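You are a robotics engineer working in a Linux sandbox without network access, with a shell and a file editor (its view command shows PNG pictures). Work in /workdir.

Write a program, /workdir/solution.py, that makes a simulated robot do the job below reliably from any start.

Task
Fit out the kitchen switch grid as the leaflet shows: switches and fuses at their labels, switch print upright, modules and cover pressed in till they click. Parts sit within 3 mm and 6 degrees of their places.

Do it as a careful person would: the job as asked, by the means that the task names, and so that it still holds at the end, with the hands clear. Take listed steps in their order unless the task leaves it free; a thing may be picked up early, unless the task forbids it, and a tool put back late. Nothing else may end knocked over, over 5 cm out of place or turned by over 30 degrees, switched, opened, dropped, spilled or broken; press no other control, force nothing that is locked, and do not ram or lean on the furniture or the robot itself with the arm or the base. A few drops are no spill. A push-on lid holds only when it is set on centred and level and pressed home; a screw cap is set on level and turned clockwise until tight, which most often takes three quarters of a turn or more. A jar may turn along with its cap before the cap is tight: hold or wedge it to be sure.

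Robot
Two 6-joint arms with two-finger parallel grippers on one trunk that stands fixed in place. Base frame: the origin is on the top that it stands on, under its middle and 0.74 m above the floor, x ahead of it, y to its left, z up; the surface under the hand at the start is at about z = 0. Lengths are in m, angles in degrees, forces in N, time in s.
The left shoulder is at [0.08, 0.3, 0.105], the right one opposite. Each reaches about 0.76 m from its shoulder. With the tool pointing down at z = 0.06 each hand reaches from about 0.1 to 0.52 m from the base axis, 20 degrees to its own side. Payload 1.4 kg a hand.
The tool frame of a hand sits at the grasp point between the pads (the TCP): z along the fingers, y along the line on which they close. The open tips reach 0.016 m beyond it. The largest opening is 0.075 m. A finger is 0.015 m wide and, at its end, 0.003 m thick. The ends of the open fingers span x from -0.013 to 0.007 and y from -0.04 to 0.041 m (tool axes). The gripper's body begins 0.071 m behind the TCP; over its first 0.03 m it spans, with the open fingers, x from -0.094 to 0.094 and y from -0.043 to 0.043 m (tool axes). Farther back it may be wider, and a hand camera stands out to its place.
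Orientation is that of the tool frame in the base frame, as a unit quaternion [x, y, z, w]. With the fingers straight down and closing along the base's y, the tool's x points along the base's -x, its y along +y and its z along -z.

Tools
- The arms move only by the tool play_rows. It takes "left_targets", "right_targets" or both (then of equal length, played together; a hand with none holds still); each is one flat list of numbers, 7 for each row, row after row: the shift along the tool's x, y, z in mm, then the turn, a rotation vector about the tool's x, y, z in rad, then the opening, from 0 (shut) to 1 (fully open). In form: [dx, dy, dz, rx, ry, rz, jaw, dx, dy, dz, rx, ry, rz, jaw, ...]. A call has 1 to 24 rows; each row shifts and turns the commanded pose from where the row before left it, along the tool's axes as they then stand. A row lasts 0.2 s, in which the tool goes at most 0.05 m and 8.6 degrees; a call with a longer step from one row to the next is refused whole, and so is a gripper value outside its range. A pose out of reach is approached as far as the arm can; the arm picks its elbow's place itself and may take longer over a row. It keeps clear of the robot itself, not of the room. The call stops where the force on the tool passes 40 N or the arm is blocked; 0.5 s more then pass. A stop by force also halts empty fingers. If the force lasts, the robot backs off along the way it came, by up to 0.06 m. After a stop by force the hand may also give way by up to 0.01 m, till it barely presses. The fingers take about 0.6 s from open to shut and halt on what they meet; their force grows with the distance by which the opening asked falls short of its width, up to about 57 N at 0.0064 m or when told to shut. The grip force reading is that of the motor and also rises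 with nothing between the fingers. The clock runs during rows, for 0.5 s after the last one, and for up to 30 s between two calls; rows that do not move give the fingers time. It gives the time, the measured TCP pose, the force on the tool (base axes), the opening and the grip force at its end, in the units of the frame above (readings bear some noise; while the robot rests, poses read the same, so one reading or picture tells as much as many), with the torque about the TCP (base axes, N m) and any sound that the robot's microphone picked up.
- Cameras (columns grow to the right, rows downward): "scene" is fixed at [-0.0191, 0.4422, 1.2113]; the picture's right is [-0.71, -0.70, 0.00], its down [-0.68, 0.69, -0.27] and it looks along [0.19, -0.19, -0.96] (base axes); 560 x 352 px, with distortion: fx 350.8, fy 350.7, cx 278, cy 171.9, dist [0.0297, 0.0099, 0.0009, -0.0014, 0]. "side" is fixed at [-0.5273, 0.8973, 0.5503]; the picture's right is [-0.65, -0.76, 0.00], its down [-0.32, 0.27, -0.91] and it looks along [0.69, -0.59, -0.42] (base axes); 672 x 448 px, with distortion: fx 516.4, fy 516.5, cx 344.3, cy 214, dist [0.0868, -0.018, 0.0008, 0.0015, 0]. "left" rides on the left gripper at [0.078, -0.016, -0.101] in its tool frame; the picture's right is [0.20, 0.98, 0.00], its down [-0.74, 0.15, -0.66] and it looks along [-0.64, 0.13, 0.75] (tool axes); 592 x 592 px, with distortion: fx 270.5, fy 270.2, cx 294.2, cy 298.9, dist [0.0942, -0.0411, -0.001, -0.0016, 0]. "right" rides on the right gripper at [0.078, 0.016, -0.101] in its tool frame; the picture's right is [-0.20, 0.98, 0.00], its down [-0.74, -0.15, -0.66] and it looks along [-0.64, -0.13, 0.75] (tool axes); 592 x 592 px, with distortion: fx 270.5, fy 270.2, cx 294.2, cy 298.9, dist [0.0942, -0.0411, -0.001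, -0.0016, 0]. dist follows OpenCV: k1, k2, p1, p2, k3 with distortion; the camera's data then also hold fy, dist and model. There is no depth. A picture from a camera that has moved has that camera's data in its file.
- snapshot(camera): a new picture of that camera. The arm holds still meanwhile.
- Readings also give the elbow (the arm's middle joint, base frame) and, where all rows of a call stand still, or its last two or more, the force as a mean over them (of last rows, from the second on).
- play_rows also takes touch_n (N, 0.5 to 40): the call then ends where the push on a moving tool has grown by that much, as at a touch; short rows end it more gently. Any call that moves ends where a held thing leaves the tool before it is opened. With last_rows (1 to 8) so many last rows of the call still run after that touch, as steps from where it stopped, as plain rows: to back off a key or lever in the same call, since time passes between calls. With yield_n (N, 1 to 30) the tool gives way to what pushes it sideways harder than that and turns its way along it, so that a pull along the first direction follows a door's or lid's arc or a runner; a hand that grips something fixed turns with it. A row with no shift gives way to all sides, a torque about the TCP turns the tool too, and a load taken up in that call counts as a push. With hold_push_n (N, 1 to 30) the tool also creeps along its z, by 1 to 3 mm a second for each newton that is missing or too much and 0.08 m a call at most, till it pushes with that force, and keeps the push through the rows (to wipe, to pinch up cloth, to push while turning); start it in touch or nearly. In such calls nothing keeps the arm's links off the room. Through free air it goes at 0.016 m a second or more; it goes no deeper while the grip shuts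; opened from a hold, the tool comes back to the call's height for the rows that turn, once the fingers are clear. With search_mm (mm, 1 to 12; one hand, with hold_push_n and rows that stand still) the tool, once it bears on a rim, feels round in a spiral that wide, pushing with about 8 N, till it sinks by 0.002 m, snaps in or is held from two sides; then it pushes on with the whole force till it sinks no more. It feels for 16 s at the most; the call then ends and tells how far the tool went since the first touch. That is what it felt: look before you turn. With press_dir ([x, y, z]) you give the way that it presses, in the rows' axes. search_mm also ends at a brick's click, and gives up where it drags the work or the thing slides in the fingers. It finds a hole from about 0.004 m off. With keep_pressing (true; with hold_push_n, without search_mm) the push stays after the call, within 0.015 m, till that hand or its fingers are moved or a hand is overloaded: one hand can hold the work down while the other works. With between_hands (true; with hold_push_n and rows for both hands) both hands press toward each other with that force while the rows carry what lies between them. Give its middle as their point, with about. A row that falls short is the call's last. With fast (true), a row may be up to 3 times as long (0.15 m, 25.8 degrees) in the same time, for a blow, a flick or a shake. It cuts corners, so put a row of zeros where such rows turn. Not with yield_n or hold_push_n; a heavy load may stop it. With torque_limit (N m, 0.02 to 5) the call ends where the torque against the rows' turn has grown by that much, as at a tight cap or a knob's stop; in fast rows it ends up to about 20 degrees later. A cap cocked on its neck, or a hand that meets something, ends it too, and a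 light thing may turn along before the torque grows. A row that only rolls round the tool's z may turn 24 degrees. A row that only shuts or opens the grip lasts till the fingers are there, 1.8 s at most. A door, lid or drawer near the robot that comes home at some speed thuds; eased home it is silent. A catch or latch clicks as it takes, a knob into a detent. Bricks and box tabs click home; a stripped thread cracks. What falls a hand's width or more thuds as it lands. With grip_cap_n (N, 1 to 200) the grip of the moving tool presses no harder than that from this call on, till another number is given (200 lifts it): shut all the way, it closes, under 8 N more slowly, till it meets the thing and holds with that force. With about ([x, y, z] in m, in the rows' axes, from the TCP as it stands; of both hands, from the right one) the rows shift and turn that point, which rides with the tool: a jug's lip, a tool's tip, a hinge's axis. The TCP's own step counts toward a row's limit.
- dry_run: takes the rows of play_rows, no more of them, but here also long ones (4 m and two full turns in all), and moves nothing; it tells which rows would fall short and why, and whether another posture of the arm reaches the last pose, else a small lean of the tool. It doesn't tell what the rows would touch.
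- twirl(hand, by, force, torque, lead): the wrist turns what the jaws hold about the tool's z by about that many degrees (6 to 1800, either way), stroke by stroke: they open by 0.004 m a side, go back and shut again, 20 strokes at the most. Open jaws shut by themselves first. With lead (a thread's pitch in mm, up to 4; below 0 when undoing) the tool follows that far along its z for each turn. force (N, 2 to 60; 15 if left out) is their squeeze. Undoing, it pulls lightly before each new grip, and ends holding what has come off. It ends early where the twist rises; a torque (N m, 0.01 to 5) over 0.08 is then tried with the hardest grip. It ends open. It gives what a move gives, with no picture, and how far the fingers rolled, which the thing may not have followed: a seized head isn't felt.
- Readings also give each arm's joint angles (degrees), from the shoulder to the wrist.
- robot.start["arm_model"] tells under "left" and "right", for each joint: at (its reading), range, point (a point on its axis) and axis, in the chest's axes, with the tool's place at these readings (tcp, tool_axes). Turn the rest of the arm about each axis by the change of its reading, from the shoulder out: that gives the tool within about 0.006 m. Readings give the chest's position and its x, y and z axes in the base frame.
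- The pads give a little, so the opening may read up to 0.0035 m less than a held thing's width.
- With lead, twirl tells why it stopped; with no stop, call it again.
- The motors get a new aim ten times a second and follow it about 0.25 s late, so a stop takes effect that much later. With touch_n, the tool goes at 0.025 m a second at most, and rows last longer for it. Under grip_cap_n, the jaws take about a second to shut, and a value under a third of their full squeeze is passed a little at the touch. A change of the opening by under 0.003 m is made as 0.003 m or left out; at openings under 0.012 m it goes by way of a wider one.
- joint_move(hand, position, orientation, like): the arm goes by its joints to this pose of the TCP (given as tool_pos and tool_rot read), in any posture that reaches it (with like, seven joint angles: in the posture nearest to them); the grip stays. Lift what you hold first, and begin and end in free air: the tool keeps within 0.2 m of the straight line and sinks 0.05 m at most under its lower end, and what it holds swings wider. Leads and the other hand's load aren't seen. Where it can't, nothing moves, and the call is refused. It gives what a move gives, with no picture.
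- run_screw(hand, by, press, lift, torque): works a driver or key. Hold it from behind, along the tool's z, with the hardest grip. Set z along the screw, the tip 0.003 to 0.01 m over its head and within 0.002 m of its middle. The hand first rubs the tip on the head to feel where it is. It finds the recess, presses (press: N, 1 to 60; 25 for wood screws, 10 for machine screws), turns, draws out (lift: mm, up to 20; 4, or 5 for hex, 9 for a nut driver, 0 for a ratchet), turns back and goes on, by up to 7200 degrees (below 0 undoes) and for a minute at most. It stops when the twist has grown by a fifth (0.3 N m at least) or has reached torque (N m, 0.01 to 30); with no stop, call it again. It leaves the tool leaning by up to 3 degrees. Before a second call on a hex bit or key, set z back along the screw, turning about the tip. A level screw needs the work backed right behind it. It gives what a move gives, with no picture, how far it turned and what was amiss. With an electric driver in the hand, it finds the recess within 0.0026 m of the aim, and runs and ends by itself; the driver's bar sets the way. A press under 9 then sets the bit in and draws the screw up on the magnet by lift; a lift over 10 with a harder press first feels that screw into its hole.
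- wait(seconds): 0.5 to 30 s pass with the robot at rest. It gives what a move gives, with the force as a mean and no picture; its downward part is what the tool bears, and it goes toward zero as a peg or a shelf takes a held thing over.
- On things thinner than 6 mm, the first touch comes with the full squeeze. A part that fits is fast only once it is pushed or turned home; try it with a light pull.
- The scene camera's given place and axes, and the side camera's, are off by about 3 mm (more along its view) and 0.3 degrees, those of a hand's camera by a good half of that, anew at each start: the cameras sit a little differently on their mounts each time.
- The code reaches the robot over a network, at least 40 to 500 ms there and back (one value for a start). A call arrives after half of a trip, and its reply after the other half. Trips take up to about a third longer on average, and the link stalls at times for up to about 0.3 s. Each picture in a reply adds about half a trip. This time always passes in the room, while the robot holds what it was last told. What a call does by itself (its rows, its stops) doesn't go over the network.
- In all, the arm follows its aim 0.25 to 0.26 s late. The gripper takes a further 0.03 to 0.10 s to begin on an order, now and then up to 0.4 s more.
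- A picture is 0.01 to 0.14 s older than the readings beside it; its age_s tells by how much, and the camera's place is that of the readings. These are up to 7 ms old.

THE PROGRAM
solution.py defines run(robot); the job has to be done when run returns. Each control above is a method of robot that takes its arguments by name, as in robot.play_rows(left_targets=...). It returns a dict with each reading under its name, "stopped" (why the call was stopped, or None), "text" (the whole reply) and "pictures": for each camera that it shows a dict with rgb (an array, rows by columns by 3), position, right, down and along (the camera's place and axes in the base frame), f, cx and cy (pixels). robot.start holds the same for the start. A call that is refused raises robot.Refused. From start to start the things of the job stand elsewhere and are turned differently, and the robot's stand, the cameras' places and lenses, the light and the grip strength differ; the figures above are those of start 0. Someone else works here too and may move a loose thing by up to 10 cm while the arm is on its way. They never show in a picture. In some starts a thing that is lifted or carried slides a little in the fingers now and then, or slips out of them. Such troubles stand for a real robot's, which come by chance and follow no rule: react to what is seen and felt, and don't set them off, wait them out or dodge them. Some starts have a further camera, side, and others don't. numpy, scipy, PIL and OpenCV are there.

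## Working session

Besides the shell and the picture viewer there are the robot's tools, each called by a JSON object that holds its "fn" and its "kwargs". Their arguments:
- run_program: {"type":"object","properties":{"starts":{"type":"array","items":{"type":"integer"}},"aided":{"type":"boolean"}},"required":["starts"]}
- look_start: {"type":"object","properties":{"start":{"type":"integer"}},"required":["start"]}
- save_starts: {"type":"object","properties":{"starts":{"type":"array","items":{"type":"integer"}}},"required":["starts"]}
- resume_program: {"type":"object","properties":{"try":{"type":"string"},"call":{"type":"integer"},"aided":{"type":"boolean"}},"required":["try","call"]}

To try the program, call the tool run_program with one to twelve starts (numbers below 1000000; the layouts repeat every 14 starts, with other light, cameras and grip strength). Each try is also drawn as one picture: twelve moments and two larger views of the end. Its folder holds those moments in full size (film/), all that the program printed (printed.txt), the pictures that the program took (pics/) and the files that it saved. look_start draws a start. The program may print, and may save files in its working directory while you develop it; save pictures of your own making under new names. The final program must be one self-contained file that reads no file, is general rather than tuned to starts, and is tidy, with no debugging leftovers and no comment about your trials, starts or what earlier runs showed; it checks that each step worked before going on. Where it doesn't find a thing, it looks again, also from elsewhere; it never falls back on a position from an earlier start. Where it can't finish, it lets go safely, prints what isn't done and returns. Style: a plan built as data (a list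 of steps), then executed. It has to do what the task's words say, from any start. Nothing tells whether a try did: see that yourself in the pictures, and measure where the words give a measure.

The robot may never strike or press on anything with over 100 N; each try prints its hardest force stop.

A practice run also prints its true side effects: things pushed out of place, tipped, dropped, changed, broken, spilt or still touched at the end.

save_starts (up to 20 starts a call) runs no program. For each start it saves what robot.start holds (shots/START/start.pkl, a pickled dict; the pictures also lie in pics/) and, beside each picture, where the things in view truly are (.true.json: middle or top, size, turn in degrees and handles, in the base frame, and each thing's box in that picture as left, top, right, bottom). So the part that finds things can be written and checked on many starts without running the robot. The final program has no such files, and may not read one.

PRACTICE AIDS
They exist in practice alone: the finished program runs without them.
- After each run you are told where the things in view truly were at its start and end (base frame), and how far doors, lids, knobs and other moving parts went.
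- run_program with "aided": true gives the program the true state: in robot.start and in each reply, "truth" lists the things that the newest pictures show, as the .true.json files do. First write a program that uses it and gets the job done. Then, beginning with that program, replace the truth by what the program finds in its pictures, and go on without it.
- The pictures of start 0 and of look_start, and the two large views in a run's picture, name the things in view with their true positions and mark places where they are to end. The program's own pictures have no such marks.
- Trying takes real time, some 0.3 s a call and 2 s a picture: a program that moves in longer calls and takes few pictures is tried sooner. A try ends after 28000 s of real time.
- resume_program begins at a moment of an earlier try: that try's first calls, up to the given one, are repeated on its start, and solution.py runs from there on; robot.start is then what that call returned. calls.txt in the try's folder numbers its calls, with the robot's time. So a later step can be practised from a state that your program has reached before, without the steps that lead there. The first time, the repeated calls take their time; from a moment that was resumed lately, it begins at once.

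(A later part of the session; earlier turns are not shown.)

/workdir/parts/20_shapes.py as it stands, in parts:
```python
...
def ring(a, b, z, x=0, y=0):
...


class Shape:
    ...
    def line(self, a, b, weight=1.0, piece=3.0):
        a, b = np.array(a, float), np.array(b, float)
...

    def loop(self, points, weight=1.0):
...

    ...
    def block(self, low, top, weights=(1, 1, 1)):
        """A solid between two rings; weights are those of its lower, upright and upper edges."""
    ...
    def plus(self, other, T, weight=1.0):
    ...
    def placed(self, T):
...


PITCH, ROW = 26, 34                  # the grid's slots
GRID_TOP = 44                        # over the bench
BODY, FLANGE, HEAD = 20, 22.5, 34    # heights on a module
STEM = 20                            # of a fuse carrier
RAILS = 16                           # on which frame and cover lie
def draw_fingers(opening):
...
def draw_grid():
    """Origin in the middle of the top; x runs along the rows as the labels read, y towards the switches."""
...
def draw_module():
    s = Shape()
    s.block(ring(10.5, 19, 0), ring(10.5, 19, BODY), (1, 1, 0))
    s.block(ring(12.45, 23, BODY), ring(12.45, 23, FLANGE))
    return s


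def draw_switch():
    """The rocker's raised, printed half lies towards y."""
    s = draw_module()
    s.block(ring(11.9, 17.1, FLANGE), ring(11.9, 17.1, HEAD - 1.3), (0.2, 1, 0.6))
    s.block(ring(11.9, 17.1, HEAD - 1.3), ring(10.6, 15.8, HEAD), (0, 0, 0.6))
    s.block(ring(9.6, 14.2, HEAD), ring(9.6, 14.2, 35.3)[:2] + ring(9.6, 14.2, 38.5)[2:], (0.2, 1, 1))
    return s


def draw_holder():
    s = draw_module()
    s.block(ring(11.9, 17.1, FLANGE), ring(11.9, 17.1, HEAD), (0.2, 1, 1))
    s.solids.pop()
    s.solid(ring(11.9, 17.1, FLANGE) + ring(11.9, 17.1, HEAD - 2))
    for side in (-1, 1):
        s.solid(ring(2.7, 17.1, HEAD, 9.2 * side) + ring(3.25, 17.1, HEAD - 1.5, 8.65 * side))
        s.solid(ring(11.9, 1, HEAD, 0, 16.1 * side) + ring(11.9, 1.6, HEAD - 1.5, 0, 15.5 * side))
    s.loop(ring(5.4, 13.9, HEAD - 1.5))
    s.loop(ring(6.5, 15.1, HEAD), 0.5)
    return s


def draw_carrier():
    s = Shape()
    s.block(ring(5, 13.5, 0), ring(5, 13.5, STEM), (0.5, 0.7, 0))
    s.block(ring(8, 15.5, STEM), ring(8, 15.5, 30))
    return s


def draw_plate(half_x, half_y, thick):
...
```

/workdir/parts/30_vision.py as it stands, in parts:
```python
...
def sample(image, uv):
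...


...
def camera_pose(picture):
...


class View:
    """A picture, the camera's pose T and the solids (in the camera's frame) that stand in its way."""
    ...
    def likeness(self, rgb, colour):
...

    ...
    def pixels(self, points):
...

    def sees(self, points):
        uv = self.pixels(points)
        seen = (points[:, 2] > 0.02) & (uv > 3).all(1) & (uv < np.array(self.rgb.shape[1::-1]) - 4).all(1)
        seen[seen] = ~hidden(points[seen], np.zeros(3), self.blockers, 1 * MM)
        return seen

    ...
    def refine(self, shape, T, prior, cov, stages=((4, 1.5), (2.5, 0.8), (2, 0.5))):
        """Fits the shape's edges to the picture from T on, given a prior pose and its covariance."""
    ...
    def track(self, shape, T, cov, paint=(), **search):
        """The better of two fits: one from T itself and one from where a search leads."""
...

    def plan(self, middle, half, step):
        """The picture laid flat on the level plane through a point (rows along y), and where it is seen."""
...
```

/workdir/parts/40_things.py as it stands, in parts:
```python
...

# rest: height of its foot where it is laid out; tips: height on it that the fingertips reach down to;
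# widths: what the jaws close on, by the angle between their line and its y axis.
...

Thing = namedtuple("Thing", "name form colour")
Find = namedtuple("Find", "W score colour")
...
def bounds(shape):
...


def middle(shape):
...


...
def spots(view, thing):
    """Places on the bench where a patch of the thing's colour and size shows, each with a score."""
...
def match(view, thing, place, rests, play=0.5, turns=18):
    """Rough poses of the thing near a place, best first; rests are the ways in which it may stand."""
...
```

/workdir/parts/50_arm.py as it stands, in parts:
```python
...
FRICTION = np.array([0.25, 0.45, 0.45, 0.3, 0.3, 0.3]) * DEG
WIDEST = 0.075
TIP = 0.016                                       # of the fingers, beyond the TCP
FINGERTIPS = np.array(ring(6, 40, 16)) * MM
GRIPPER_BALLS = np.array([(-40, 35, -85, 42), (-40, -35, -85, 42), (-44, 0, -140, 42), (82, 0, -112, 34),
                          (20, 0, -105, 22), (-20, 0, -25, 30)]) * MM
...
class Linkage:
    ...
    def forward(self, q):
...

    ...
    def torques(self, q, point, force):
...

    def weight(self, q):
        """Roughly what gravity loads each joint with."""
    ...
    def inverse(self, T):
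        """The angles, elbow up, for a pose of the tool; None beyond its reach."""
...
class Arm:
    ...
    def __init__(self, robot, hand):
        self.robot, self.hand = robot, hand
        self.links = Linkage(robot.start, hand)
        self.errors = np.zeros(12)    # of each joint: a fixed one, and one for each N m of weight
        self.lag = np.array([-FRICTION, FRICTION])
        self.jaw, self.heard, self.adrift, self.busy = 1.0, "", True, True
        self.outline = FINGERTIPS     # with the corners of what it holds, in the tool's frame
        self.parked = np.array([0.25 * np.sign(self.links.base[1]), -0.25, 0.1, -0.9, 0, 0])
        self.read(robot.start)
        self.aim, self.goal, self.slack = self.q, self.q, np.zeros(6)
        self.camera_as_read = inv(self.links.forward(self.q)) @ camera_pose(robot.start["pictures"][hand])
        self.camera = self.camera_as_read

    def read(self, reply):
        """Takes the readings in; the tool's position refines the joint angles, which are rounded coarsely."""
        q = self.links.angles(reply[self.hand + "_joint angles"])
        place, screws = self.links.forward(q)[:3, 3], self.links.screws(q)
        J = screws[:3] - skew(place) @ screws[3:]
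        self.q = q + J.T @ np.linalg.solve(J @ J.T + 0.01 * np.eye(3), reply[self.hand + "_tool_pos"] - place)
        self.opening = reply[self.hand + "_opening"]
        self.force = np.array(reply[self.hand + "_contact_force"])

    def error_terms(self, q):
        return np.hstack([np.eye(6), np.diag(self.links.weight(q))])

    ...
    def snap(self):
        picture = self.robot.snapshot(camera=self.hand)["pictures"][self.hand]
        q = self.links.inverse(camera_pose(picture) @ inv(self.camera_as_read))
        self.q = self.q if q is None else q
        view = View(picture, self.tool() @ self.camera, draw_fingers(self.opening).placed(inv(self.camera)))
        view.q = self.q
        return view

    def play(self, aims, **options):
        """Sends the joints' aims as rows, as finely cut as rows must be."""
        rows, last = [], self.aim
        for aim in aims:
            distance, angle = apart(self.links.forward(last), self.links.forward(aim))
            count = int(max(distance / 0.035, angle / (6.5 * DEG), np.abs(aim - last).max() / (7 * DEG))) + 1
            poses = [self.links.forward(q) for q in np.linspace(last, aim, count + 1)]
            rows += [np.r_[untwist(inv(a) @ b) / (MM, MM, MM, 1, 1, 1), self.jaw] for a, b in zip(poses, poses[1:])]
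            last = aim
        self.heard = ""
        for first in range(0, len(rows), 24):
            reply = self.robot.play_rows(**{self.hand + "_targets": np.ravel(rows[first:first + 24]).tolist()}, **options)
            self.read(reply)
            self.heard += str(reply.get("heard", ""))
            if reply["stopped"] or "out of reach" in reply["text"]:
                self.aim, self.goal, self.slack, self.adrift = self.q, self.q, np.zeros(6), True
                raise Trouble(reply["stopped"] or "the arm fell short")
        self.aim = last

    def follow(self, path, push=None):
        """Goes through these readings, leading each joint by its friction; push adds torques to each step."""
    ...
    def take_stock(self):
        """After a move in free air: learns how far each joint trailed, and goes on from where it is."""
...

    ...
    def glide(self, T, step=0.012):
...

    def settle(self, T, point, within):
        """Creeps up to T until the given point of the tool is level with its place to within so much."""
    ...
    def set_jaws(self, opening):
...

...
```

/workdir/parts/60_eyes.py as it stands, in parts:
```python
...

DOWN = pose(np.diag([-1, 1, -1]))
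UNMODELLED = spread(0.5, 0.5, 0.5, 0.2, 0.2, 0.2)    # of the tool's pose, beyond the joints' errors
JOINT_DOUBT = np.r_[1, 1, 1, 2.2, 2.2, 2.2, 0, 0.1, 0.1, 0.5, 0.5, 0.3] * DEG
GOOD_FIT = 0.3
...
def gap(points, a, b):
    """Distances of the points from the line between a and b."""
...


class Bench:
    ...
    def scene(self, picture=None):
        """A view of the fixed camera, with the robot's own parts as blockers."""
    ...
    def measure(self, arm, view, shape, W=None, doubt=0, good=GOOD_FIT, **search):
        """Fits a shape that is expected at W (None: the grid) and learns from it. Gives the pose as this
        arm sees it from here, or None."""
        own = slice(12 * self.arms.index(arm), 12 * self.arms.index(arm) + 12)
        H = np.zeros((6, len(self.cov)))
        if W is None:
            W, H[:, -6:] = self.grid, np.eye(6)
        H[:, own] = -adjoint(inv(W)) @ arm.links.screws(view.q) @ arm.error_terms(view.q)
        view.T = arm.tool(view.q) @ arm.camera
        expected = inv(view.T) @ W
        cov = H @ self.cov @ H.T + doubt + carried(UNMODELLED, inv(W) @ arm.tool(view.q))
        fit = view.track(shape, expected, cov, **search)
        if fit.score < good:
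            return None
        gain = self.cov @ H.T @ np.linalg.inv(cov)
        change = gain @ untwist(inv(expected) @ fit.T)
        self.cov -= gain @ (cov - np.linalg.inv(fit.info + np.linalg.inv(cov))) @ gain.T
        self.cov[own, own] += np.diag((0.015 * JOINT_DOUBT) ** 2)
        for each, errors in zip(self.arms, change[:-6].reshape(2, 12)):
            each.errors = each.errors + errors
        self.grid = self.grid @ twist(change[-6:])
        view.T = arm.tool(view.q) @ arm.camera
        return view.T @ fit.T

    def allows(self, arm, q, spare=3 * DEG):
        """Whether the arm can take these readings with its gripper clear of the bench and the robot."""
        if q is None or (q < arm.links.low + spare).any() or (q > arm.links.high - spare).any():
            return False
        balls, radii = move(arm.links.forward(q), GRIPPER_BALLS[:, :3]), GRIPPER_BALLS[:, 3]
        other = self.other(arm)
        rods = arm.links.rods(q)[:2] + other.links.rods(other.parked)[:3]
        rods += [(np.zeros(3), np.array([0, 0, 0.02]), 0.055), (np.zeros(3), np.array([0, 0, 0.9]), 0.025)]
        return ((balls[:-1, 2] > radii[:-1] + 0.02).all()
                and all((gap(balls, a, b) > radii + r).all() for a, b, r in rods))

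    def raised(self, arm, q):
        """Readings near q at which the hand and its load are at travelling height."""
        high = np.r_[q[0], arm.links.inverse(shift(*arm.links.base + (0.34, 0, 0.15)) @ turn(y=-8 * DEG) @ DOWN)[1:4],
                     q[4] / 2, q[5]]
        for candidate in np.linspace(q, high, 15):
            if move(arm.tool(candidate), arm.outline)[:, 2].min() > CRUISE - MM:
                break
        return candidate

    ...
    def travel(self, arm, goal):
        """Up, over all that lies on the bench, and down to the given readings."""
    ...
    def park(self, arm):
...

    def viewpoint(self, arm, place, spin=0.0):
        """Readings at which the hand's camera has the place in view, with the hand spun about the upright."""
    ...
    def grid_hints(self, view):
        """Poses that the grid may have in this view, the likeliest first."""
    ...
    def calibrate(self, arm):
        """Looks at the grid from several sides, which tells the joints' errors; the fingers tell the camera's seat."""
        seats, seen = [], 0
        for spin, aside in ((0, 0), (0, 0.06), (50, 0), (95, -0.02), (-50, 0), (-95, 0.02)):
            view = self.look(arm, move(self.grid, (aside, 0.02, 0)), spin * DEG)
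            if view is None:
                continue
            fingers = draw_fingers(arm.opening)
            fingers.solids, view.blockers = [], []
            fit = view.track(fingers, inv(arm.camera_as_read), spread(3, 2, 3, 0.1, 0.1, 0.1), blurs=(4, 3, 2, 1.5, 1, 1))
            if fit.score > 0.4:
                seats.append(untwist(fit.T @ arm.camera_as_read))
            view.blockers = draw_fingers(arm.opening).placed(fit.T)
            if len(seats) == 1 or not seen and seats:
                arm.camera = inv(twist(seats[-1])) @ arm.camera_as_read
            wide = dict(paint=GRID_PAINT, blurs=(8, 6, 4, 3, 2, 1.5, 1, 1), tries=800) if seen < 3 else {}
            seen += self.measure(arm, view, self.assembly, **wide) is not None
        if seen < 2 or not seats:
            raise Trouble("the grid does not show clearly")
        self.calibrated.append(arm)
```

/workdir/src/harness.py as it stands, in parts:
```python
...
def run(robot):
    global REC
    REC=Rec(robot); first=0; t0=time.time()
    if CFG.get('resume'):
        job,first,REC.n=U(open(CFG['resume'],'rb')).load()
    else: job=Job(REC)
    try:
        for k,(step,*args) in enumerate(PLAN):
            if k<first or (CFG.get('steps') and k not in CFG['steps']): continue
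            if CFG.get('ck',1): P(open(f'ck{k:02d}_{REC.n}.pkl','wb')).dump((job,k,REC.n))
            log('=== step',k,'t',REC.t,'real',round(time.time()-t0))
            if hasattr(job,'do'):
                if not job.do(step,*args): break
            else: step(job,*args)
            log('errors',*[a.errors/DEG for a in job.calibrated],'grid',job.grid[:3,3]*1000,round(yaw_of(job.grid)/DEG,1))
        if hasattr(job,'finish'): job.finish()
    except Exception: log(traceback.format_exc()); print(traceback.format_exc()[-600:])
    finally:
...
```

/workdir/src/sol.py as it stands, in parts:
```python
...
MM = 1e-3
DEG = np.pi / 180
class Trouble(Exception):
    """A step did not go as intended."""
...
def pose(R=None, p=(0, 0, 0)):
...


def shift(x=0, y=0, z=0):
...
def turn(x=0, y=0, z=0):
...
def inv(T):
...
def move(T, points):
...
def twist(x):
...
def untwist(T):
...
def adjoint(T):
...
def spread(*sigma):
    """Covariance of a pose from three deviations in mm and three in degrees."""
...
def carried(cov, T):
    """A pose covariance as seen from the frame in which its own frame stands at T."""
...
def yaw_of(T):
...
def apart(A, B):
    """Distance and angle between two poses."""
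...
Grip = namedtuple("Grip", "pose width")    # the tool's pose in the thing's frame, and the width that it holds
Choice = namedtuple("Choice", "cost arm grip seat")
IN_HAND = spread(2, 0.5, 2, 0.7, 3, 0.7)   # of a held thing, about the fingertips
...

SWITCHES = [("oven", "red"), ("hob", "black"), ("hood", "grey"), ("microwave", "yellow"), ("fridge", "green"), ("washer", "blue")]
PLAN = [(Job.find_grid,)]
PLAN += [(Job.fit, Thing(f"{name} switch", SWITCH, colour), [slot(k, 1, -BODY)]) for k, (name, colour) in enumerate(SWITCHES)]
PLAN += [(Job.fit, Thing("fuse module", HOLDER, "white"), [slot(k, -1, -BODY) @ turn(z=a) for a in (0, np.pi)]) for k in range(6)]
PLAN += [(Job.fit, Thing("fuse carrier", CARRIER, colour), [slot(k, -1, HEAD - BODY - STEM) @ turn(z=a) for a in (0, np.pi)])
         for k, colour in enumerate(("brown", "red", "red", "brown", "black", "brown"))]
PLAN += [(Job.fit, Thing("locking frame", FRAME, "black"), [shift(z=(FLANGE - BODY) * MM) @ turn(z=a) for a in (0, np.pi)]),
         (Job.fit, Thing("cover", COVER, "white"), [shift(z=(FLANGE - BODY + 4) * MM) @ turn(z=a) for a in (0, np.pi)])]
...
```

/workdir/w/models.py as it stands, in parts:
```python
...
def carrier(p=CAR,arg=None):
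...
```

```bash
cd /workdir; python - <<'E'
import re
def sub(f,a,b,c=1):
    s=open(f).read(); assert a in s,(f,a); open(f,'w').write(s.replace(a,b,c) if c else s.replace(a,b))
f='parts/20_shapes.py'
sub(f,"ring(10.5, 19, 0), ring(10.5, 19, BODY)","ring(10.4, 19.1, 0), ring(10.4, 19.1, BODY)")
sub(f,"11.9, 17.1","11.7, 17.2",0)
sub(f,"ring(10.6, 15.8, HEAD)","ring(10.4, 15.9, HEAD)")
sub(f,"ring(9.6, 14.2, HEAD), ring(9.6, 14.2, 35.3)[:2] + ring(9.6, 14.2, 38.5)[2:]","ring(9.4, 14.2, HEAD), ring(9.4, 14.2, 35.5)[:2] + ring(9.4, 14.2, 38.8)[2:]")
sub(f,"ring(2.7, 17.1, HEAD, 9.2 * side) + ring(3.25, 17.1, HEAD - 1.5, 8.65 * side)","ring(2.65, 17.2, HEAD, 9.05 * side) + ring(3.15, 17.2, HEAD - 1.4, 8.55 * side)")
sub(f,"ring(11.9, 1, HEAD, 0, 16.1 * side) + ring(11.9, 1.6, HEAD - 1.5, 0, 15.5 * side)","ring(11.7, 1.05, HEAD, 0, 16.15 * side) + ring(11.7, 1.7, HEAD - 1.4, 0, 15.5 * side)")
sub(f,"ring(5.4, 13.9, HEAD - 1.5)","ring(5.4, 13.8, HEAD - 1.4)")
sub(f,"ring(6.5, 15.1, HEAD)","ring(6.4, 15.1, HEAD)")
sub(f,"""    s.block(ring(5, 13.5, 0), ring(5, 13.5, STEM), (0.5, 0.7, 0))
    s.block(ring(8, 15.5, STEM), ring(8, 15.5, 30))
""","""    s.block(ring(4.9, 13.9, 0), ring(4.9, 13.9, STEM), (1, 1, 0))
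    s.block(ring(7.9, 15.5, STEM), ring(7.9, 15.5, 30))
    for x in (-4.9, 4.9):
        s.loop([(x, -12.7, 3.7), (x, 12.7, 3.7), (x, 12.7, 10.2), (x, -12.7, 10.2)])
        for y in (-7.2, 7.2):
            s.line((x, y, 3.7), (x, y, 10.2))
""")
sub(f,"STEM = 20 ","STEM = 20.5")
f='parts/30_vision.py'
sub(f,"self.blockers, 1 * MM)","self.blockers, 0.3 * MM)")
f='parts/50_arm.py'
sub(f,"WIDEST = 0.075","PLAY = np.array([0.15, 0, 0, 0, 0.05, 0.04]) * DEG  # of the joints that no weight holds to one side\nWIDEST = 0.075")
sub(f,"self.errors = np.zeros(12)    # of each joint: a fixed one, and one for each N m of weight","self.errors = np.zeros(24)    # six each: joints' offsets, their sag for each N m, the base's and the tool's pose")
sub(f,"""        self.read(robot.start)
""","""        self.q = self.links.angles(robot.start[hand + "_joint angles"])
        self.read(robot.start)
        self.barred = []              # readings that the robot would not take
""")
sub(f,"self.aim, self.goal, self.slack = self.q, self.q, np.zeros(6)\n        self.camera_as_read = inv(self.links.forward(self.q))","self.aim, self.goal, self.slack = self.motors, self.q, np.zeros(6)\n        self.camera_as_read = inv(self.links.forward(self.motors))")
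sub(f,"""        self.q = q + J.T @ np.linalg.solve(J @ J.T + 0.01 * np.eye(3), reply[self.hand + "_tool_pos"] - place)
""","""        self.take_up(q + J.T @ np.linalg.solve(J @ J.T + 0.01 * np.eye(3), reply[self.hand + "_tool_pos"] - place))
""")
s=open(f).read()
a=s.index("    def error_terms"); b=s.index("        view = View(picture, self.tool()")
s=s[:a]+'''    def take_up(self, motors):
        self.motors, self.q = motors, np.clip(self.q, motors - PLAY, motors + PLAY)

    def error_terms(self, q):
        """The twist of the tool, about the base frame's origin, that each of the errors makes."""
        screws = self.links.screws(q)
        return np.hstack([screws, screws * self.links.weight(q), adjoint(shift(*self.links.base)), adjoint(self.tool(q))])

    def faults(self, q):
        """What the errors add to the joints' angles, before the arm and after it."""
        offsets, sag, base, tool = self.errors.reshape(4, 6)
        foot = shift(*self.links.base)
        return offsets + sag * self.links.weight(q), foot @ twist(base) @ inv(foot), twist(tool)

    def tool(self, q=None):
        """Where the tool truly is at these readings."""
        q = self.q if q is None else q
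        angles, before, after = self.faults(q)
        return before @ self.links.forward(q + angles) @ after

    def solve(self, T):
        """The readings at which the tool truly is at T; None beyond its reach."""
        _, before, after = self.faults(self.q)
        q = self.links.inverse(inv(before) @ T @ inv(after))
        return None if q is None else q - self.faults(q - self.errors[:6])[0]

    def snap(self):
        picture = self.robot.snapshot(camera=self.hand)["pictures"][self.hand]
        q = self.links.inverse(camera_pose(picture) @ inv(self.camera_as_read))
        self.take_up(self.motors if q is None else q)
'''+s[b:]
open(f,'w').write(s)
sub(f,'''                self.aim, self.goal, self.slack, self.adrift = self.q, self.q, np.zeros(6), True
''','''                if not reply["stopped"]:
                    self.barred.append(last)
                self.aim, self.goal, self.slack, self.adrift = self.motors, self.q, np.zeros(6), True
''')
f='parts/60_eyes.py'
sub(f,"JOINT_DOUBT = np.r_[1, 1, 1, 2.2, 2.2, 2.2, 0, 0.1, 0.1, 0.5, 0.5, 0.3] * DEG","""ARM_DOUBT = np.r_[np.array([1, 1, 1, 2.2, 2.2, 2.2, 0, 0.12, 0.2, 0.4, 0.4, 0]) * DEG,
                  np.diag(spread(5, 5, 4, 0.6, 0.6, 0)) ** 0.5, np.diag(spread(1.2, 1.2, 1.5, 0.25, 0.25, 0.25)) ** 0.5]""")
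sub(f,"JOINT_DOUBT","ARM_DOUBT",0)
sub(f,"slice(12 * self.arms.index(arm), 12 * self.arms.index(arm) + 12)","slice(24 * self.arms.index(arm), 24 * self.arms.index(arm) + 24)")
sub(f,"-adjoint(inv(W)) @ arm.links.screws(view.q) @ arm.error_terms(view.q)","-adjoint(inv(W)) @ arm.error_terms(view.q)")
sub(f,"reshape(2, 12)","reshape(2, 24)")
sub(f,"(0.015 * ARM_DOUBT)","(0.01 * ARM_DOUBT)")
sub(f,"inv(twist(seats[-1])) @ arm.camera_as_read","arm.camera_as_read @ inv(twist(np.median(seats, 0)))")
sub(f,"if len(seats) == 1 or not seen and seats:","if seats:")
s=open(f).read()
a=s.index("    def allows"); b=s.index("    def raised")
s=s[:a]+'''    def allows(self, arm, q, spare=3 * DEG):
        """Whether the arm can take these readings with its gripper clear of the bench, the grid and the robot."""
        if q is None or (q < arm.links.low + spare).any() or (q > arm.links.high - spare).any():
            return False
        if any(np.abs(q - barred).max() < 5 * DEG for barred in arm.barred):
            return False
        balls, radii = move(arm.tool(q), GRIPPER_BALLS[:, :3]), GRIPPER_BALLS[:, 3]
        other = self.other(arm)
        rods = arm.links.rods(q)[:2] + [(a, b, r + 0.03) for a, b, r in other.links.rods(other.parked)[:3]]
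        rods += [(np.zeros(3), np.array([0, 0, 0.02]), 0.055), (np.zeros(3), np.array([0, 0, 0.9]), 0.035)]
        return ((self.room(balls[:-1], 0.022) > radii[:-1]).all()
                and all((gap(balls, a, b) > radii + r).all() for a, b, r in rods))

    def room(self, points, cover):
        """How far the points are from the bench and the grid, were both covered so high."""
        beyond = np.abs(move(inv(self.grid), points) + (0, 0, 1)) - (0.1, 0.07, 1 + cover)
        return np.minimum(points[:, 2] - cover, np.linalg.norm(np.maximum(beyond, 0), axis=1))

'''+s[b:]
open(f,'w').write(s)
f='parts/40_things.py'
s=open(f).read()
a=s.index("# rest: height"); b=s.index("Thing = namedtuple")
s=s[:a]+'''Grip = namedtuple("Grip", "pose width lean cost")    # pose: the tool's, in the thing's frame; cost: of fitting it so
DOWN = pose(np.diag([-1, 1, -1]))
TIP = 0.016                                          # of the fingers, beyond the TCP
NEVER = np.inf


def block_grips(end, tips, widths, offset, fit=lambda angle, lean: NEVER):
    """Grips on one end of a module or carrier. A positive lean lowers the camera; the fingers' sloping edge
    is on the other side, so the offset moves them away from there."""
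    for angle, lean in itertools.product((0, 180, 90, 270), (0, 10, -10, 20, -20, 30, -30, 40, -40, 50, -50, 70, 90)):
        tip = shift(offset * np.clip(1 - lean / 20, -1, 1.4) * MM, 0, -(tips + 6 * abs(np.sin(lean * DEG))) * MM)
        G = end @ turn(z=angle * DEG) @ DOWN @ tip @ turn(y=-lean * DEG) @ shift(z=-TIP)
        yield Grip(G, widths[angle % 180 > 0] * MM, lean, fit(angle, lean))


def plate_grips():
    """Grips on the bar between a plate's windows."""
    for angle, lean, x in itertools.product((0, 180), (0, 10, -10, 20, -20, 30), (0, -15, 15)):
        G = shift(x * MM, 0, (3 * abs(np.sin(lean * DEG)) - 1) * MM) @ turn(z=angle * DEG) @ DOWN @ turn(y=-lean * DEG)
        yield Grip(G @ shift(z=-TIP), 32.4 * MM, lean, abs(lean) / 10 + abs(x) / 10)


def module_fit(angle, lean):
    return abs(lean) / 10 if angle % 180 == 0 and -10 <= lean <= 30 else NEVER


def carrier_fit(angle, lean):
    return abs(lean) / 10 if angle % 180 == 0 and -20 <= lean <= 30 else NEVER


OVER = turn(x=np.pi)
MODULE_GRIPS = [*block_grips(np.eye(4), FLANGE + 2.5, (34.4, 23.4), 3.5, module_fit),
                *block_grips(OVER, -14, (38.2, 20.8), 3.5)]
CARRIER_GRIPS = [*block_grips(np.eye(4), STEM + 1.5, (31, 16), 2, carrier_fit), *block_grips(OVER, -16, (27.8, 9.8), 0)]

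# rest: the height of its foot where it is laid out; tilts: its turns when it lies on its side or on its end.
Form = namedtuple("Form", "shape rest grips tilts")
SWITCH = Form(draw_switch(), 0, MODULE_GRIPS, (84, 79))
HOLDER = Form(draw_holder(), 0, MODULE_GRIPS, (84, 79))
CARRIER = Form(draw_carrier(), 8, CARRIER_GRIPS, (82, 86))
FRAME = Form(draw_plate(100, 71, 4), RAILS, list(plate_grips()), ())
COVER = Form(draw_plate(104, 74, 5), RAILS, list(plate_grips()), ())
GRID = Form(draw_grid(), GRID_TOP, [], ())

'''+s[b:]
open(f,'w').write(s)
sub('parts/50_arm.py',"TIP = 0.016                                       # of the fingers, beyond the TCP\n","")
sub('parts/60_eyes.py',"DOWN = pose(np.diag([-1, 1, -1]))\n","")
E
cat > parts/65_finder.py <<'E'
# ---------------------------------------------------------------- finding the loose things

ON_BENCH = spread(3, 3, 1.2, 0.5, 0.5, 6)
FLIP = turn(z=np.pi)


def print_contrast(view, T):
    """How strongly a line of print shows on the raised half of the rocker of a switch at T."""
    x, y = np.meshgrid(np.linspace(-6, 6, 25), (1, 1.5, 5, 6, 7, 8, 11.5, 12))
    points = move(T, np.stack([x, y, 37.15 + 0.116 * y], -1) * MM)
    light = np.log(sample(view.image, view.pixels(points)).mean(-1) + 8)
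    ground = light[[0, 1, 6, 7]].mean(0)
    return abs((light[2:6] - ground).mean()) + (light[2:6] - ground).std()


def upright(view, form, T):
    """Of a switch's two poses that look alike but for the print, the one that the print tells."""
    return max((T, T @ FLIP), key=lambda T: print_contrast(view, T)) if form is SWITCH else T


class Finder(Bench):
    """Keeps the views that the hands have had of the bench, and finds things in them."""

    def __init__(self, robot):
        super().__init__(robot)
        self.views, self.main = [], None

    def find_grid(self):
        view = self.scene(self.robot.start["pictures"]["scene"])
        for W in self.grid_hints(view)[:3]:
            self.grid = W if np.sin(yaw_of(W)) < 0 else W @ FLIP
            self.main = min(self.arms, key=lambda arm: np.linalg.norm(arm.links.base - W[:3, 3]))
            self.calibrate(self.main)
            return

    def look(self, arm, place, spin=0.0):
        view = super().look(arm, place, spin)
        if view is not None:
            view.arm, view.place, view.spent, view.finds = arm, place, [], {}
            self.views.append(view)
        return view

    def inspect(self, place):
        """A view of the place from the arm that suits it best."""
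        arm = min(self.arms, key=lambda arm: self.viewpoint(arm, place)[0] + 2 * (not arm.busy) + 2 * (arm not in self.calibrated))
        if arm not in self.calibrated:
            self.calibrate(arm)
        return self.look(arm, place)

    def recognise(self, view, thing, place):
        """The thing's pose if this view shows it near the place."""
        shape, T = thing.form.shape, inv(view.T)
        finds = match(view, thing, place, [shift(z=thing.form.rest * MM)])[:3]
        poses = [upright(view, thing.form, T @ find.W) for find in finds if find.colour > 0.2]
        fits = [view.refine(shape, start, start, ON_BENCH + spread(0, 0, 6 * (thing.form is CARRIER) + 2, 1, 1, 0)) for start in poses]
        if not fits:
            return None
        best = max(fits, key=lambda fit: fit.score)
        log('recognise', view.n, thing.name, thing.colour, place, [round(float(f.colour), 2) for f in finds], [round(float(f.score), 2) for f in fits])
        if best.score < 0.4:
            return None
        W = view.T @ upright(view, thing.form, best.T)
        return shift(*W[:3, 3]) @ turn(z=yaw_of(W))

    def on_grid(self, place):
        return (np.abs(move(inv(self.grid), place)[:2]) < (0.1, 0.07)).all()

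    def on_robot(self, place):
        return any(np.linalg.norm((place - foot)[:2]) < 0.05 for foot in [np.zeros(3)] + [arm.links.base for arm in self.arms])

    def hints(self, view, thing):
        return [place for _, place in spots(view, thing) if not self.on_grid(place) and not self.on_robot(place)]

    def sightings(self, view, thing):
        """The poses at which the view shows such a thing and where it may still be, the most central first."""
        key = thing.name, thing.colour
        if key not in view.finds:
            view.T = view.arm.tool(view.q) @ view.arm.camera
            finds = [W for W in (self.recognise(view, thing, place) for place in self.hints(view, thing)[:6]) if W is not None]
            view.finds[key] = sorted(finds, key=lambda W: np.linalg.norm(W[:3, 3] - view.place))
        return [W for W in view.finds[key] if all(np.linalg.norm((W[:3, 3] - place)[:2]) > 0.02 for place in view.spent)]

    def forget(self, place):
        for view in self.views:
            view.spent.append(place)

    def places_to_look(self, thing):
        yield from self.hints(self.scene(), thing)[:2]
        sweep = [np.array([x, self.grid[1, 3] + y, 0.02]) for y in (-0.2, 0.2, -0.42, 0.42, 0) for x in (0.17, 0.38)]
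        yield from sorted(sweep, key=lambda place: max([0] + [k for k, view in enumerate(self.views)
                                                              if np.linalg.norm((view.place - place)[:2]) < 0.1]))

    def find(self, thing, lead=None):
        """The thing's pose in a new view from close by; lead is where to look first."""
        places = self.places_to_look(thing)
        fresh = None if lead is None else self.inspect(lead)
        for _ in range(30):
            view, W = next(((view, W) for view in self.views[::-1] for W in self.sightings(view, thing)), (None, None))
            if W is not None and view is fresh and np.linalg.norm((W[:3, 3] - view.place)[:2]) < 0.04:
                W = self.measure(view.arm, view, thing.form.shape, W, ON_BENCH)
                if W is not None:
                    return W
            place = next(places, None) if W is None else move(W, middle(thing.form.shape))
            if place is None:
                break
            if W is not None:
                self.forget(place)
            fresh = self.inspect(place)
        raise Trouble(f"the {thing.name} is not to be seen")

    def bare(self, place, size):
        """Whether the newest view that takes in the place shows only wood round it; None if there is none."""
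        for view in self.views[::-1]:
            if np.linalg.norm((view.place - place)[:2]) < 0.2:
                flat, seen = view.plan(place * (1, 1, 0), size, 0.003)
                if seen.mean() > 0.85:
                    return view.likeness(flat, "wood")[seen].mean() > 0.94
        return None


E
cat > parts/70_job.py <<'E'
# ---------------------------------------------------------------- the job

Take = namedtuple("Take", "cost arm grip")
IN_HAND = spread(2.5, 0.5, 2.5, 0.7, 3, 0.7)    # of a held thing, about the fingertips
AT_TIPS = shift(z=TIP)
APPROACH = 0.032
U = (MM, MM, MM, DEG, DEG, DEG)


class Load:
    """A thing in a hand, and its pose in the tool's frame."""

    def __init__(self, thing, arm, held, width):
        self.thing, self.shape, self.arm, self.held, self.width = thing, thing.form.shape, arm, held, width

    def where(self):
        return self.arm.tool() @ self.held


class Job(Finder):
    def __init__(self, robot):
        super().__init__(robot)
        self.load, self.lead = None, None

    def strain(self, arm, W, grip):
        """How awkward it is for the arm to come down on a thing at W with this grip."""
        T = W @ grip.pose
        if T[2, 2] > -0.6:
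            return NEVER
        fingers = np.vstack(draw_fingers(grip.width + 0.011).corners[:4])
        q = arm.solve(T)
        if (not self.allows(arm, q) or not self.allows(arm, arm.solve(shift(z=0.045) @ T))
                or self.room(move(T, fingers), 0).min() < 1.5 * MM):
            return NEVER
        reach = np.linalg.norm((T[:3, 3] - arm.links.base)[:2])
        return 8 * (1 + T[2, 2]) + 10 * max(reach - 0.35, 0) + 10 * max(abs(q[5]) - 105 * DEG, 0)

    def takes(self, thing, W, grips=None):
        takes = [Take(self.strain(arm, W, grip) + 0.5 * (not arm.busy) + 2 * (arm not in self.calibrated), arm, grip)
                 for arm in self.arms for grip in grips or thing.form.grips]
        return sorted((take for take in takes if take.cost < NEVER), key=lambda take: take.cost)

    def direct(self, thing, W, seats):
        """The best way to take the thing at W straight to one of its seats, or None."""
        takes = self.takes(thing, W, [grip for grip in thing.form.grips if grip.cost < NEVER])
        takes = [Take(cost + grip.cost + 2 * min(self.strain(arm, self.grid @ seat, grip) for seat in seats), arm, grip)
                 for cost, arm, grip in takes]
        return min((take for take in takes if take.cost < NEVER), key=lambda take: take.cost, default=None)

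    def free_places(self, size):
        """Bare places on the bench, those handiest for both arms first."""
        places = [np.array([x, y, 0]) for x in np.arange(0.16, 0.45, 0.04) for y in self.grid[1, 3] + np.arange(-0.4, 0.41, 0.04)]
        places.sort(key=lambda place: sum(abs(np.linalg.norm(place - arm.links.base) - 0.3) * (1 + (arm is self.main)) for arm in self.arms))
        chosen = []
        for place in places:
            if (self.room(place[None] + (0, 0, 1), 0.96)[0] > size + 0.025 or True) and \
                    (np.abs(move(inv(self.grid), place)[:2]) > np.array([0.125, 0.095]) + size).any() \
                    and all(np.linalg.norm(place - other) > 0.07 for other in chosen) and self.bare(place, size):
                chosen.append(place)
                yield place

    def relay(self, thing, W, seats):
        """Sets the thing down where, and turned how, it can be taken to its seat."""
        takes = self.takes(thing, W)[:16]
        options = []
        for place, yaw in itertools.product(itertools.islice(self.free_places(0.045), 4), np.arange(8) * np.pi / 4):
            goal = shift(*place) @ turn(z=yaw)
            cost, take = min(((take.cost + self.strain(take.arm, goal, take.grip), take) for take in takes),
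                             key=lambda option: option[0], default=(NEVER, None))
            onward = self.direct(thing, goal, seats) if cost < NEVER else None
            if onward:
                options.append((cost + onward.cost, take, goal))
        if not options:
            raise Trouble(f"the {thing.name} is out of reach")
        cost, take, goal = min(options, key=lambda option: option[0])
        log('relay', cost, take.arm.hand, take.grip.lean, goal[:3, 3], yaw_of(goal) / DEG)
        self.inspect(goal[:3, 3])
        if not self.bare(goal[:3, 3], 0.045):
            raise Trouble("the place to set it down is taken")
        self.pick(thing, W, take)
        self.set_down(goal)

    def grasp(self, thing, W, take):
        """Closes the jaws on the thing where it stands."""
        _, arm, grip = take
        if arm not in self.calibrated:
            self.calibrate(arm)
        arm.jaw = (grip.width + 0.011) / WIDEST
        above = shift(z=APPROACH)
        self.travel(arm, arm.solve(above @ W @ grip.pose))
        for _ in range(3):
            W = self.measure(arm, arm.snap(), thing.form.shape, W, ON_BENCH, good=0.35)
            if W is None:
                raise Trouble(f"the {thing.name} is no longer where it was")
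            distance, angle = apart(arm.tool(), above @ W @ grip.pose)
            log('pick', distance, angle / DEG)
            if distance < 0.008 and angle < 6 * DEG:
                break
            arm.glide(above @ W @ grip.pose)
        arm.glide(shift(z=0.02) @ W @ grip.pose)
        arm.glide(shift(z=0.002) @ W @ grip.pose)
        arm.settle(W @ grip.pose, (0, 0, TIP), 1.2 * MM)
        off = untwist(inv(arm.tool() @ AT_TIPS) @ W @ grip.pose @ AT_TIPS) * (1, 0, 1, 0, 1, 0)
        self.forget(move(W, middle(thing.form.shape)))
        arm.set_jaws(0)
        arm.take_stock()
        log('opening', arm.opening, arm.force, off / U)
        if abs(arm.opening + 1.3 * MM - grip.width) > 2.5 * MM:
            raise Trouble(f"the jaws did not close on the {thing.name}")
        self.load = Load(thing, arm, AT_TIPS @ twist(off) @ inv(grip.pose @ AT_TIPS), grip.width)

    def pick(self, thing, W, take):
        self.grasp(thing, W, take)
        arm = take.arm
        arm.glide(shift(z=APPROACH) @ arm.tool())
        self.check_load()

    def check_load(self):
        """Looks how the load sits in the hand. Gives the view, with the load as a blocker."""
        load, arm = self.load, self.load.arm
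        if arm.opening < load.width - 5 * MM:
            raise Trouble(f"the {load.thing.name} has slipped out")
        view, expected = arm.snap(), inv(arm.camera) @ load.held
        fit = view.track(load.shape, expected, carried(IN_HAND, inv(load.held) @ AT_TIPS))
        log('in hand', round(fit.score, 2), untwist(inv(AT_TIPS) @ arm.camera @ fit.T @ inv(load.held) @ AT_TIPS) / U, arm.opening)
        load.held = arm.camera @ fit.T
        arm.outline = np.vstack([FINGERTIPS, move(load.held, np.vstack(load.shape.corners))])
        view.blockers += load.shape.placed(fit.T)
        return view

    def let_go(self, arm, wider=0.009):
        arm.set_jaws(arm.opening + wider)
        self.load, arm.outline = None, FINGERTIPS
        arm.take_stock()
        arm.glide(shift(z=APPROACH) @ arm.tool())

    def set_down(self, goal):
        load, arm = self.load, self.load.arm
        self.travel(arm, arm.solve(shift(z=0.015) @ goal @ inv(load.held)))
        self.check_load()
        home = goal @ inv(load.held)
        arm.settle(shift(z=0.005) @ home, load.held[:3, 3], 3 * MM)
        arm.follow(arm.line(shift(z=-0.003) @ home, 0.002))
        self.push(arm, 0, 2)
        log('set down', untwist(inv(goal) @ load.where()) / U, arm.force)
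        arm.follow([arm.q] * 2)
        self.lead = goal[:3, 3]
        self.let_go(arm)

    def push(self, arm, first, last):
        """Ramps a downward force on the fingertips up or down."""
        forces = np.linspace(first, last, int(abs(last - first) / (1.5 if last > first else 8)) + 2)[1:]
        tips = move(arm.tool(), (0, 0, TIP))
        arm.follow([arm.goal] * len(forces), [arm.links.torques(arm.goal, tips, np.array([0, 0, -force])) for force in forces])

    def press(self, arm, most):
        """Presses harder and harder until something clicks, and eases off. Tells whether it clicked."""
        force, clicked = 0, bool(arm.heard)
        while not clicked and force < most and arm.force[2] < 33:
            step = 5 if force else 10
            try:
                self.push(arm, force, force + step)
            except Trouble:
                return bool(arm.heard)
            force, clicked = force + step, bool(arm.heard)
            log('    press', force, arm.tool()[:3, 3] / MM, arm.force, arm.heard)
        self.push(arm, force, 0)
        return clicked or bool(arm.heard)

    def align(self, seat, height, within):
        """Brings the load so high over its seat, by sight. Gives the seat's pose as the arm sees it."""
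        load, arm = self.load, self.load.arm
        for k in range(6):
            grid = self.measure(arm, self.check_load(), self.assembly)
            if grid is None:
                raise Trouble("the grid does not show clearly")
            miss = untwist(inv(shift(z=height) @ grid @ seat) @ load.where())
            log('miss', miss / U)
            if np.abs(miss[:2]).max() < within and abs(miss[2]) < 3 * MM and np.abs(miss[3:]).max() < DEG:
                break
            goal = shift(z=height) @ grid @ seat @ inv(load.held)
            if miss[2] > 0.008:
                arm.glide(shift(z=0.003) @ goal)
            arm.settle(goal, load.held[:3, 3], 0.7 * within)
        return grid @ seat

    def best_seat(self, seats):
        load, arm = self.load, self.load.arm
        grip = Grip(inv(load.held), load.width, 0, 0)
        return min(seats, key=lambda seat: self.strain(arm, self.grid @ seat, grip))

    def insert(self, seat):
        load, arm, depth = self.load, self.load.arm, BODY * MM
        self.travel(arm, arm.solve(shift(z=depth + 0.02) @ self.grid @ seat @ inv(load.held)))
        for _ in range(3):
            W = self.align(seat, depth + 0.004, 0.7 * MM)
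            for height in (0.008, 0):
                arm.follow(arm.line(shift(z=height) @ W @ inv(load.held), 0.0025))
                log('   ', untwist(inv(W) @ load.where()) / U, arm.force, arm.heard)
            if (inv(W) @ load.where())[2, 3] < depth - 0.0075:
                clicked = self.press(arm, 30 if load.thing.form is not CARRIER else 20)
                log('   ', untwist(inv(W) @ load.where()) / U, arm.force, clicked)
                self.let_go(arm)
                return clicked
            arm.glide(shift(z=depth + 0.008) @ W @ inv(load.held))
        raise Trouble(f"the {load.thing.name} does not go in")

    def proud(self, arm, thing, seat):
        """How far the thing is seen to stand out of its seat; None if it is not in its slot."""
        view, shape = arm.snap(), thing.form.shape
        fingers = view.blockers
        view.blockers = fingers + shape.placed(inv(view.T) @ self.grid @ seat)
        grid = self.measure(arm, view, self.assembly)
        if grid is None:
            return None
        view.blockers = fingers + self.assembly.placed(inv(view.T) @ grid)
        T = inv(view.T) @ grid @ seat
        fit = view.track(shape, T @ shift(z=0.002), spread(0.4, 0.4, 4, 1, 1, 0.7))
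        log('seated', round(fit.score, 2), untwist(inv(T) @ fit.T) / U)
        return (inv(T) @ fit.T)[2, 3] if fit.score > 0.4 else None

    def fetch(self, thing, seats):
        """Gets the thing into a hand that can take it to one of its seats."""
        while self.load is None:
            lead, self.lead = self.lead, None
            W = self.find(thing, lead)
            self.lead = W[:3, 3]
            take = self.direct(thing, W, seats)
            log(thing.name, W[:3, 3], yaw_of(W) / DEG, take and (take.arm.hand, take.cost, take.grip.lean))
            if take is None or take.cost > 12:
                self.relay(thing, W, seats)
            else:
                self.pick(thing, W, take)

    def fit(self, thing, seats):
        self.fetch(thing, seats)
        arm, seat = self.load.arm, self.best_seat(seats)
        clicked = self.insert(seat)
        self.proud(arm, thing, seat)
        self.assembly, self.lead = self.assembly.plus(thing.form.shape, seat), None

    def lay(self, thing, seats):
        self.fetch(thing, [shift(z=0.027 - seat[2, 3]) @ seat for seat in seats])
        load, arm = self.load, self.load.arm
        seat = self.best_seat([shift(z=0.027 - seat[2, 3]) @ seat for seat in seats])
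        self.travel(arm, arm.solve(shift(z=0.015) @ self.grid @ seat @ inv(load.held)))
        W = self.align(seat, 0, 0.5 * MM)
        self.let_go(arm, 0.006)
        seat = shift(z=seats[0][2, 3] - seat[2, 3]) @ seat
        view = arm.snap()
        grid = self.measure(arm, view, self.assembly)
        W = self.measure(arm, view, thing.form.shape, grid @ seat @ shift(z=0.002), spread(2, 2, 4, 3, 2, 1))
        log('lies', untwist(inv(grid @ seat) @ W) / U)
        self.assembly, self.lead = self.assembly.plus(thing.form.shape, seat, 0.3), None
        arm.set_jaws(0)
        top = move(grid @ seat, (0, 0, bounds(thing.form.shape)[1][2]))
        home = shift(*top) @ pose(arm.tool()[:3, :3]) @ inv(AT_TIPS)
        arm.glide(shift(z=0.025) @ home)
        arm.settle(shift(z=0.02) @ home, (0, 0, TIP), 1.5 * MM)
        arm.follow(arm.line(home, 0.004))
        log('touch', untwist(inv(home) @ arm.tool()) / U, arm.force, arm.heard)
        log('clicked', self.press(arm, 30 if thing.form is COVER else 15), untwist(inv(home) @ arm.tool()) / U)
        arm.glide(shift(z=0.04) @ home)
        arm.set_jaws(WIDEST)
        self.measure(arm, arm.snap(), self.assembly)

    def recover(self):
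        """After a trouble: notes a lost load and brings an empty hand clear."""
        for arm in self.arms:
            if self.load and self.load.arm is arm and arm.opening < self.load.width - 5 * MM:
                self.lead, self.load = self.load.where()[:3, 3] * (1, 1, 0), None
            if arm.busy and not (self.load and self.load.arm is arm):
                self.let_go(arm)

    def do(self, step, *args):
        for _ in range(4):
            try:
                step(self, *args)
                return True
            except Trouble as trouble:
                log('TROUBLE', trouble)
                self.recover()
        return False

    def finish(self):
        for arm in self.arms:
            if arm.busy:
                self.park(arm)


def slot(column, row, z):
    return shift((column - 2.5) * PITCH * MM, row * ROW * MM, z * MM)


SWITCHES = [("oven", "red"), ("hob", "black"), ("hood", "grey"), ("microwave", "yellow"), ("fridge", "green"), ("washer", "blue")]
PLAN = [(Job.find_grid,)]
PLAN += [(Job.fit, Thing(f"{name} switch", SWITCH, colour), [slot(k, 1, -BODY)]) for k, (name, colour) in enumerate(SWITCHES)]
PLAN += [(Job.fit, Thing("fuse module", HOLDER, "white"), [slot(k, -1, -BODY) @ turn(z=a) for a in (0, np.pi)]) for k in range(6)]
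PLAN += [(Job.fit, Thing("fuse carrier", CARRIER, colour), [slot(k, -1, HEAD - BODY - STEM) @ turn(z=a) for a in (0, np.pi)])
         for k, colour in enumerate(("brown", "red", "red", "brown", "black", "brown"))]
PLAN += [(Job.lay, Thing("locking frame", FRAME, "black"), [shift(z=(FLANGE - BODY) * MM) @ turn(z=a) for a in (0, np.pi)]),
         (Job.lay, Thing("cover", COVER, "white"), [shift(z=(FLANGE - BODY + 4) * MM) @ turn(z=a) for a in (0, np.pi)])]


def log(*a):
    pass
E
python - <<'E'
def sub(f,a,b):
    s=open(f).read(); assert a in s,(f,a); open(f,'w').write(s.replace(a,b))
sub('/workdir/parts/70_job.py',"        fingers = np.vstack(draw_fingers(grip.width + 0.011).corners[:4])\n","        fingers = FINGER_CORNERS + np.sign(FINGER_CORNERS) * (0, grip.width / 2 + 0.005, 0)\n")
sub('/workdir/parts/70_job.py',"APPROACH = 0.032\n","APPROACH = 0.032\nFINGER_CORNERS = np.vstack(draw_fingers(MM).corners[:4])\n")
sub('/workdir/parts/70_job.py',"""(self.room(place[None] + (0, 0, 1), 0.96)[0] > size + 0.025 or True) and \\
                    (np""","(np")
sub('/workdir/src/harness.py',"log('errors',*[a.errors/DEG for a in job.calibrated],","log('errors',*[a.errors/np.r_[[DEG]*12,sol.U,sol.U] for a in job.calibrated],")
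E
python build.py; cd w; python - <<'E'
from lib import *
import time
class R: start=pickle.load(open('/workdir/shots/0/start.pkl','rb'))
j=Job(R); j.grid=shift(.265,.3,.044)@turn(z=-np.pi/2); j.main=j.arms[0]
a=j.arms[0]; a.errors=np.random.randn(24)*ARM_DOUBT; T=shift(.3,.3,.1)@DOWN; print(apart(a.tool(a.solve(T)),T))
t=time.time(); k=j.direct(PLAN[1][1],shift(.4,.425,0)@turn(z=-103*DEG),PLAN[1][2]); print(k.cost,k.grip,time.time()-t)
t=time.time(); k=j.takes(PLAN[1][1],shift(.4,.425,0)@turn(z=-103*DEG)); print(len(k),time.time()-t)
k=j.direct(PLAN[19][1],shift(.435,.607,.016)@turn(z=-96*DEG),[shift(z=.027)]); print(k.cost,k.grip.lean)
E
```

```text
1435 lines
(np.float64(5.839854725794744e-06), np.float64(2.5679460917184227e-05))
2.1031234331204907 Grip(pose=array([[ 1.  , -0.  ,  0.  ,  0.  ],
       [-0.  , -1.  ,  0.  , -0.  ],
       [ 0.  ,  0.  , -1.  ,  0.04],
       [ 0.  ,  0.  ,  0.  ,  1.  ]]), width=0.0344, lean=0, cost=0.0) 0.03683924674987793
14 0.07320427894592285
4.690652607182479 10
```

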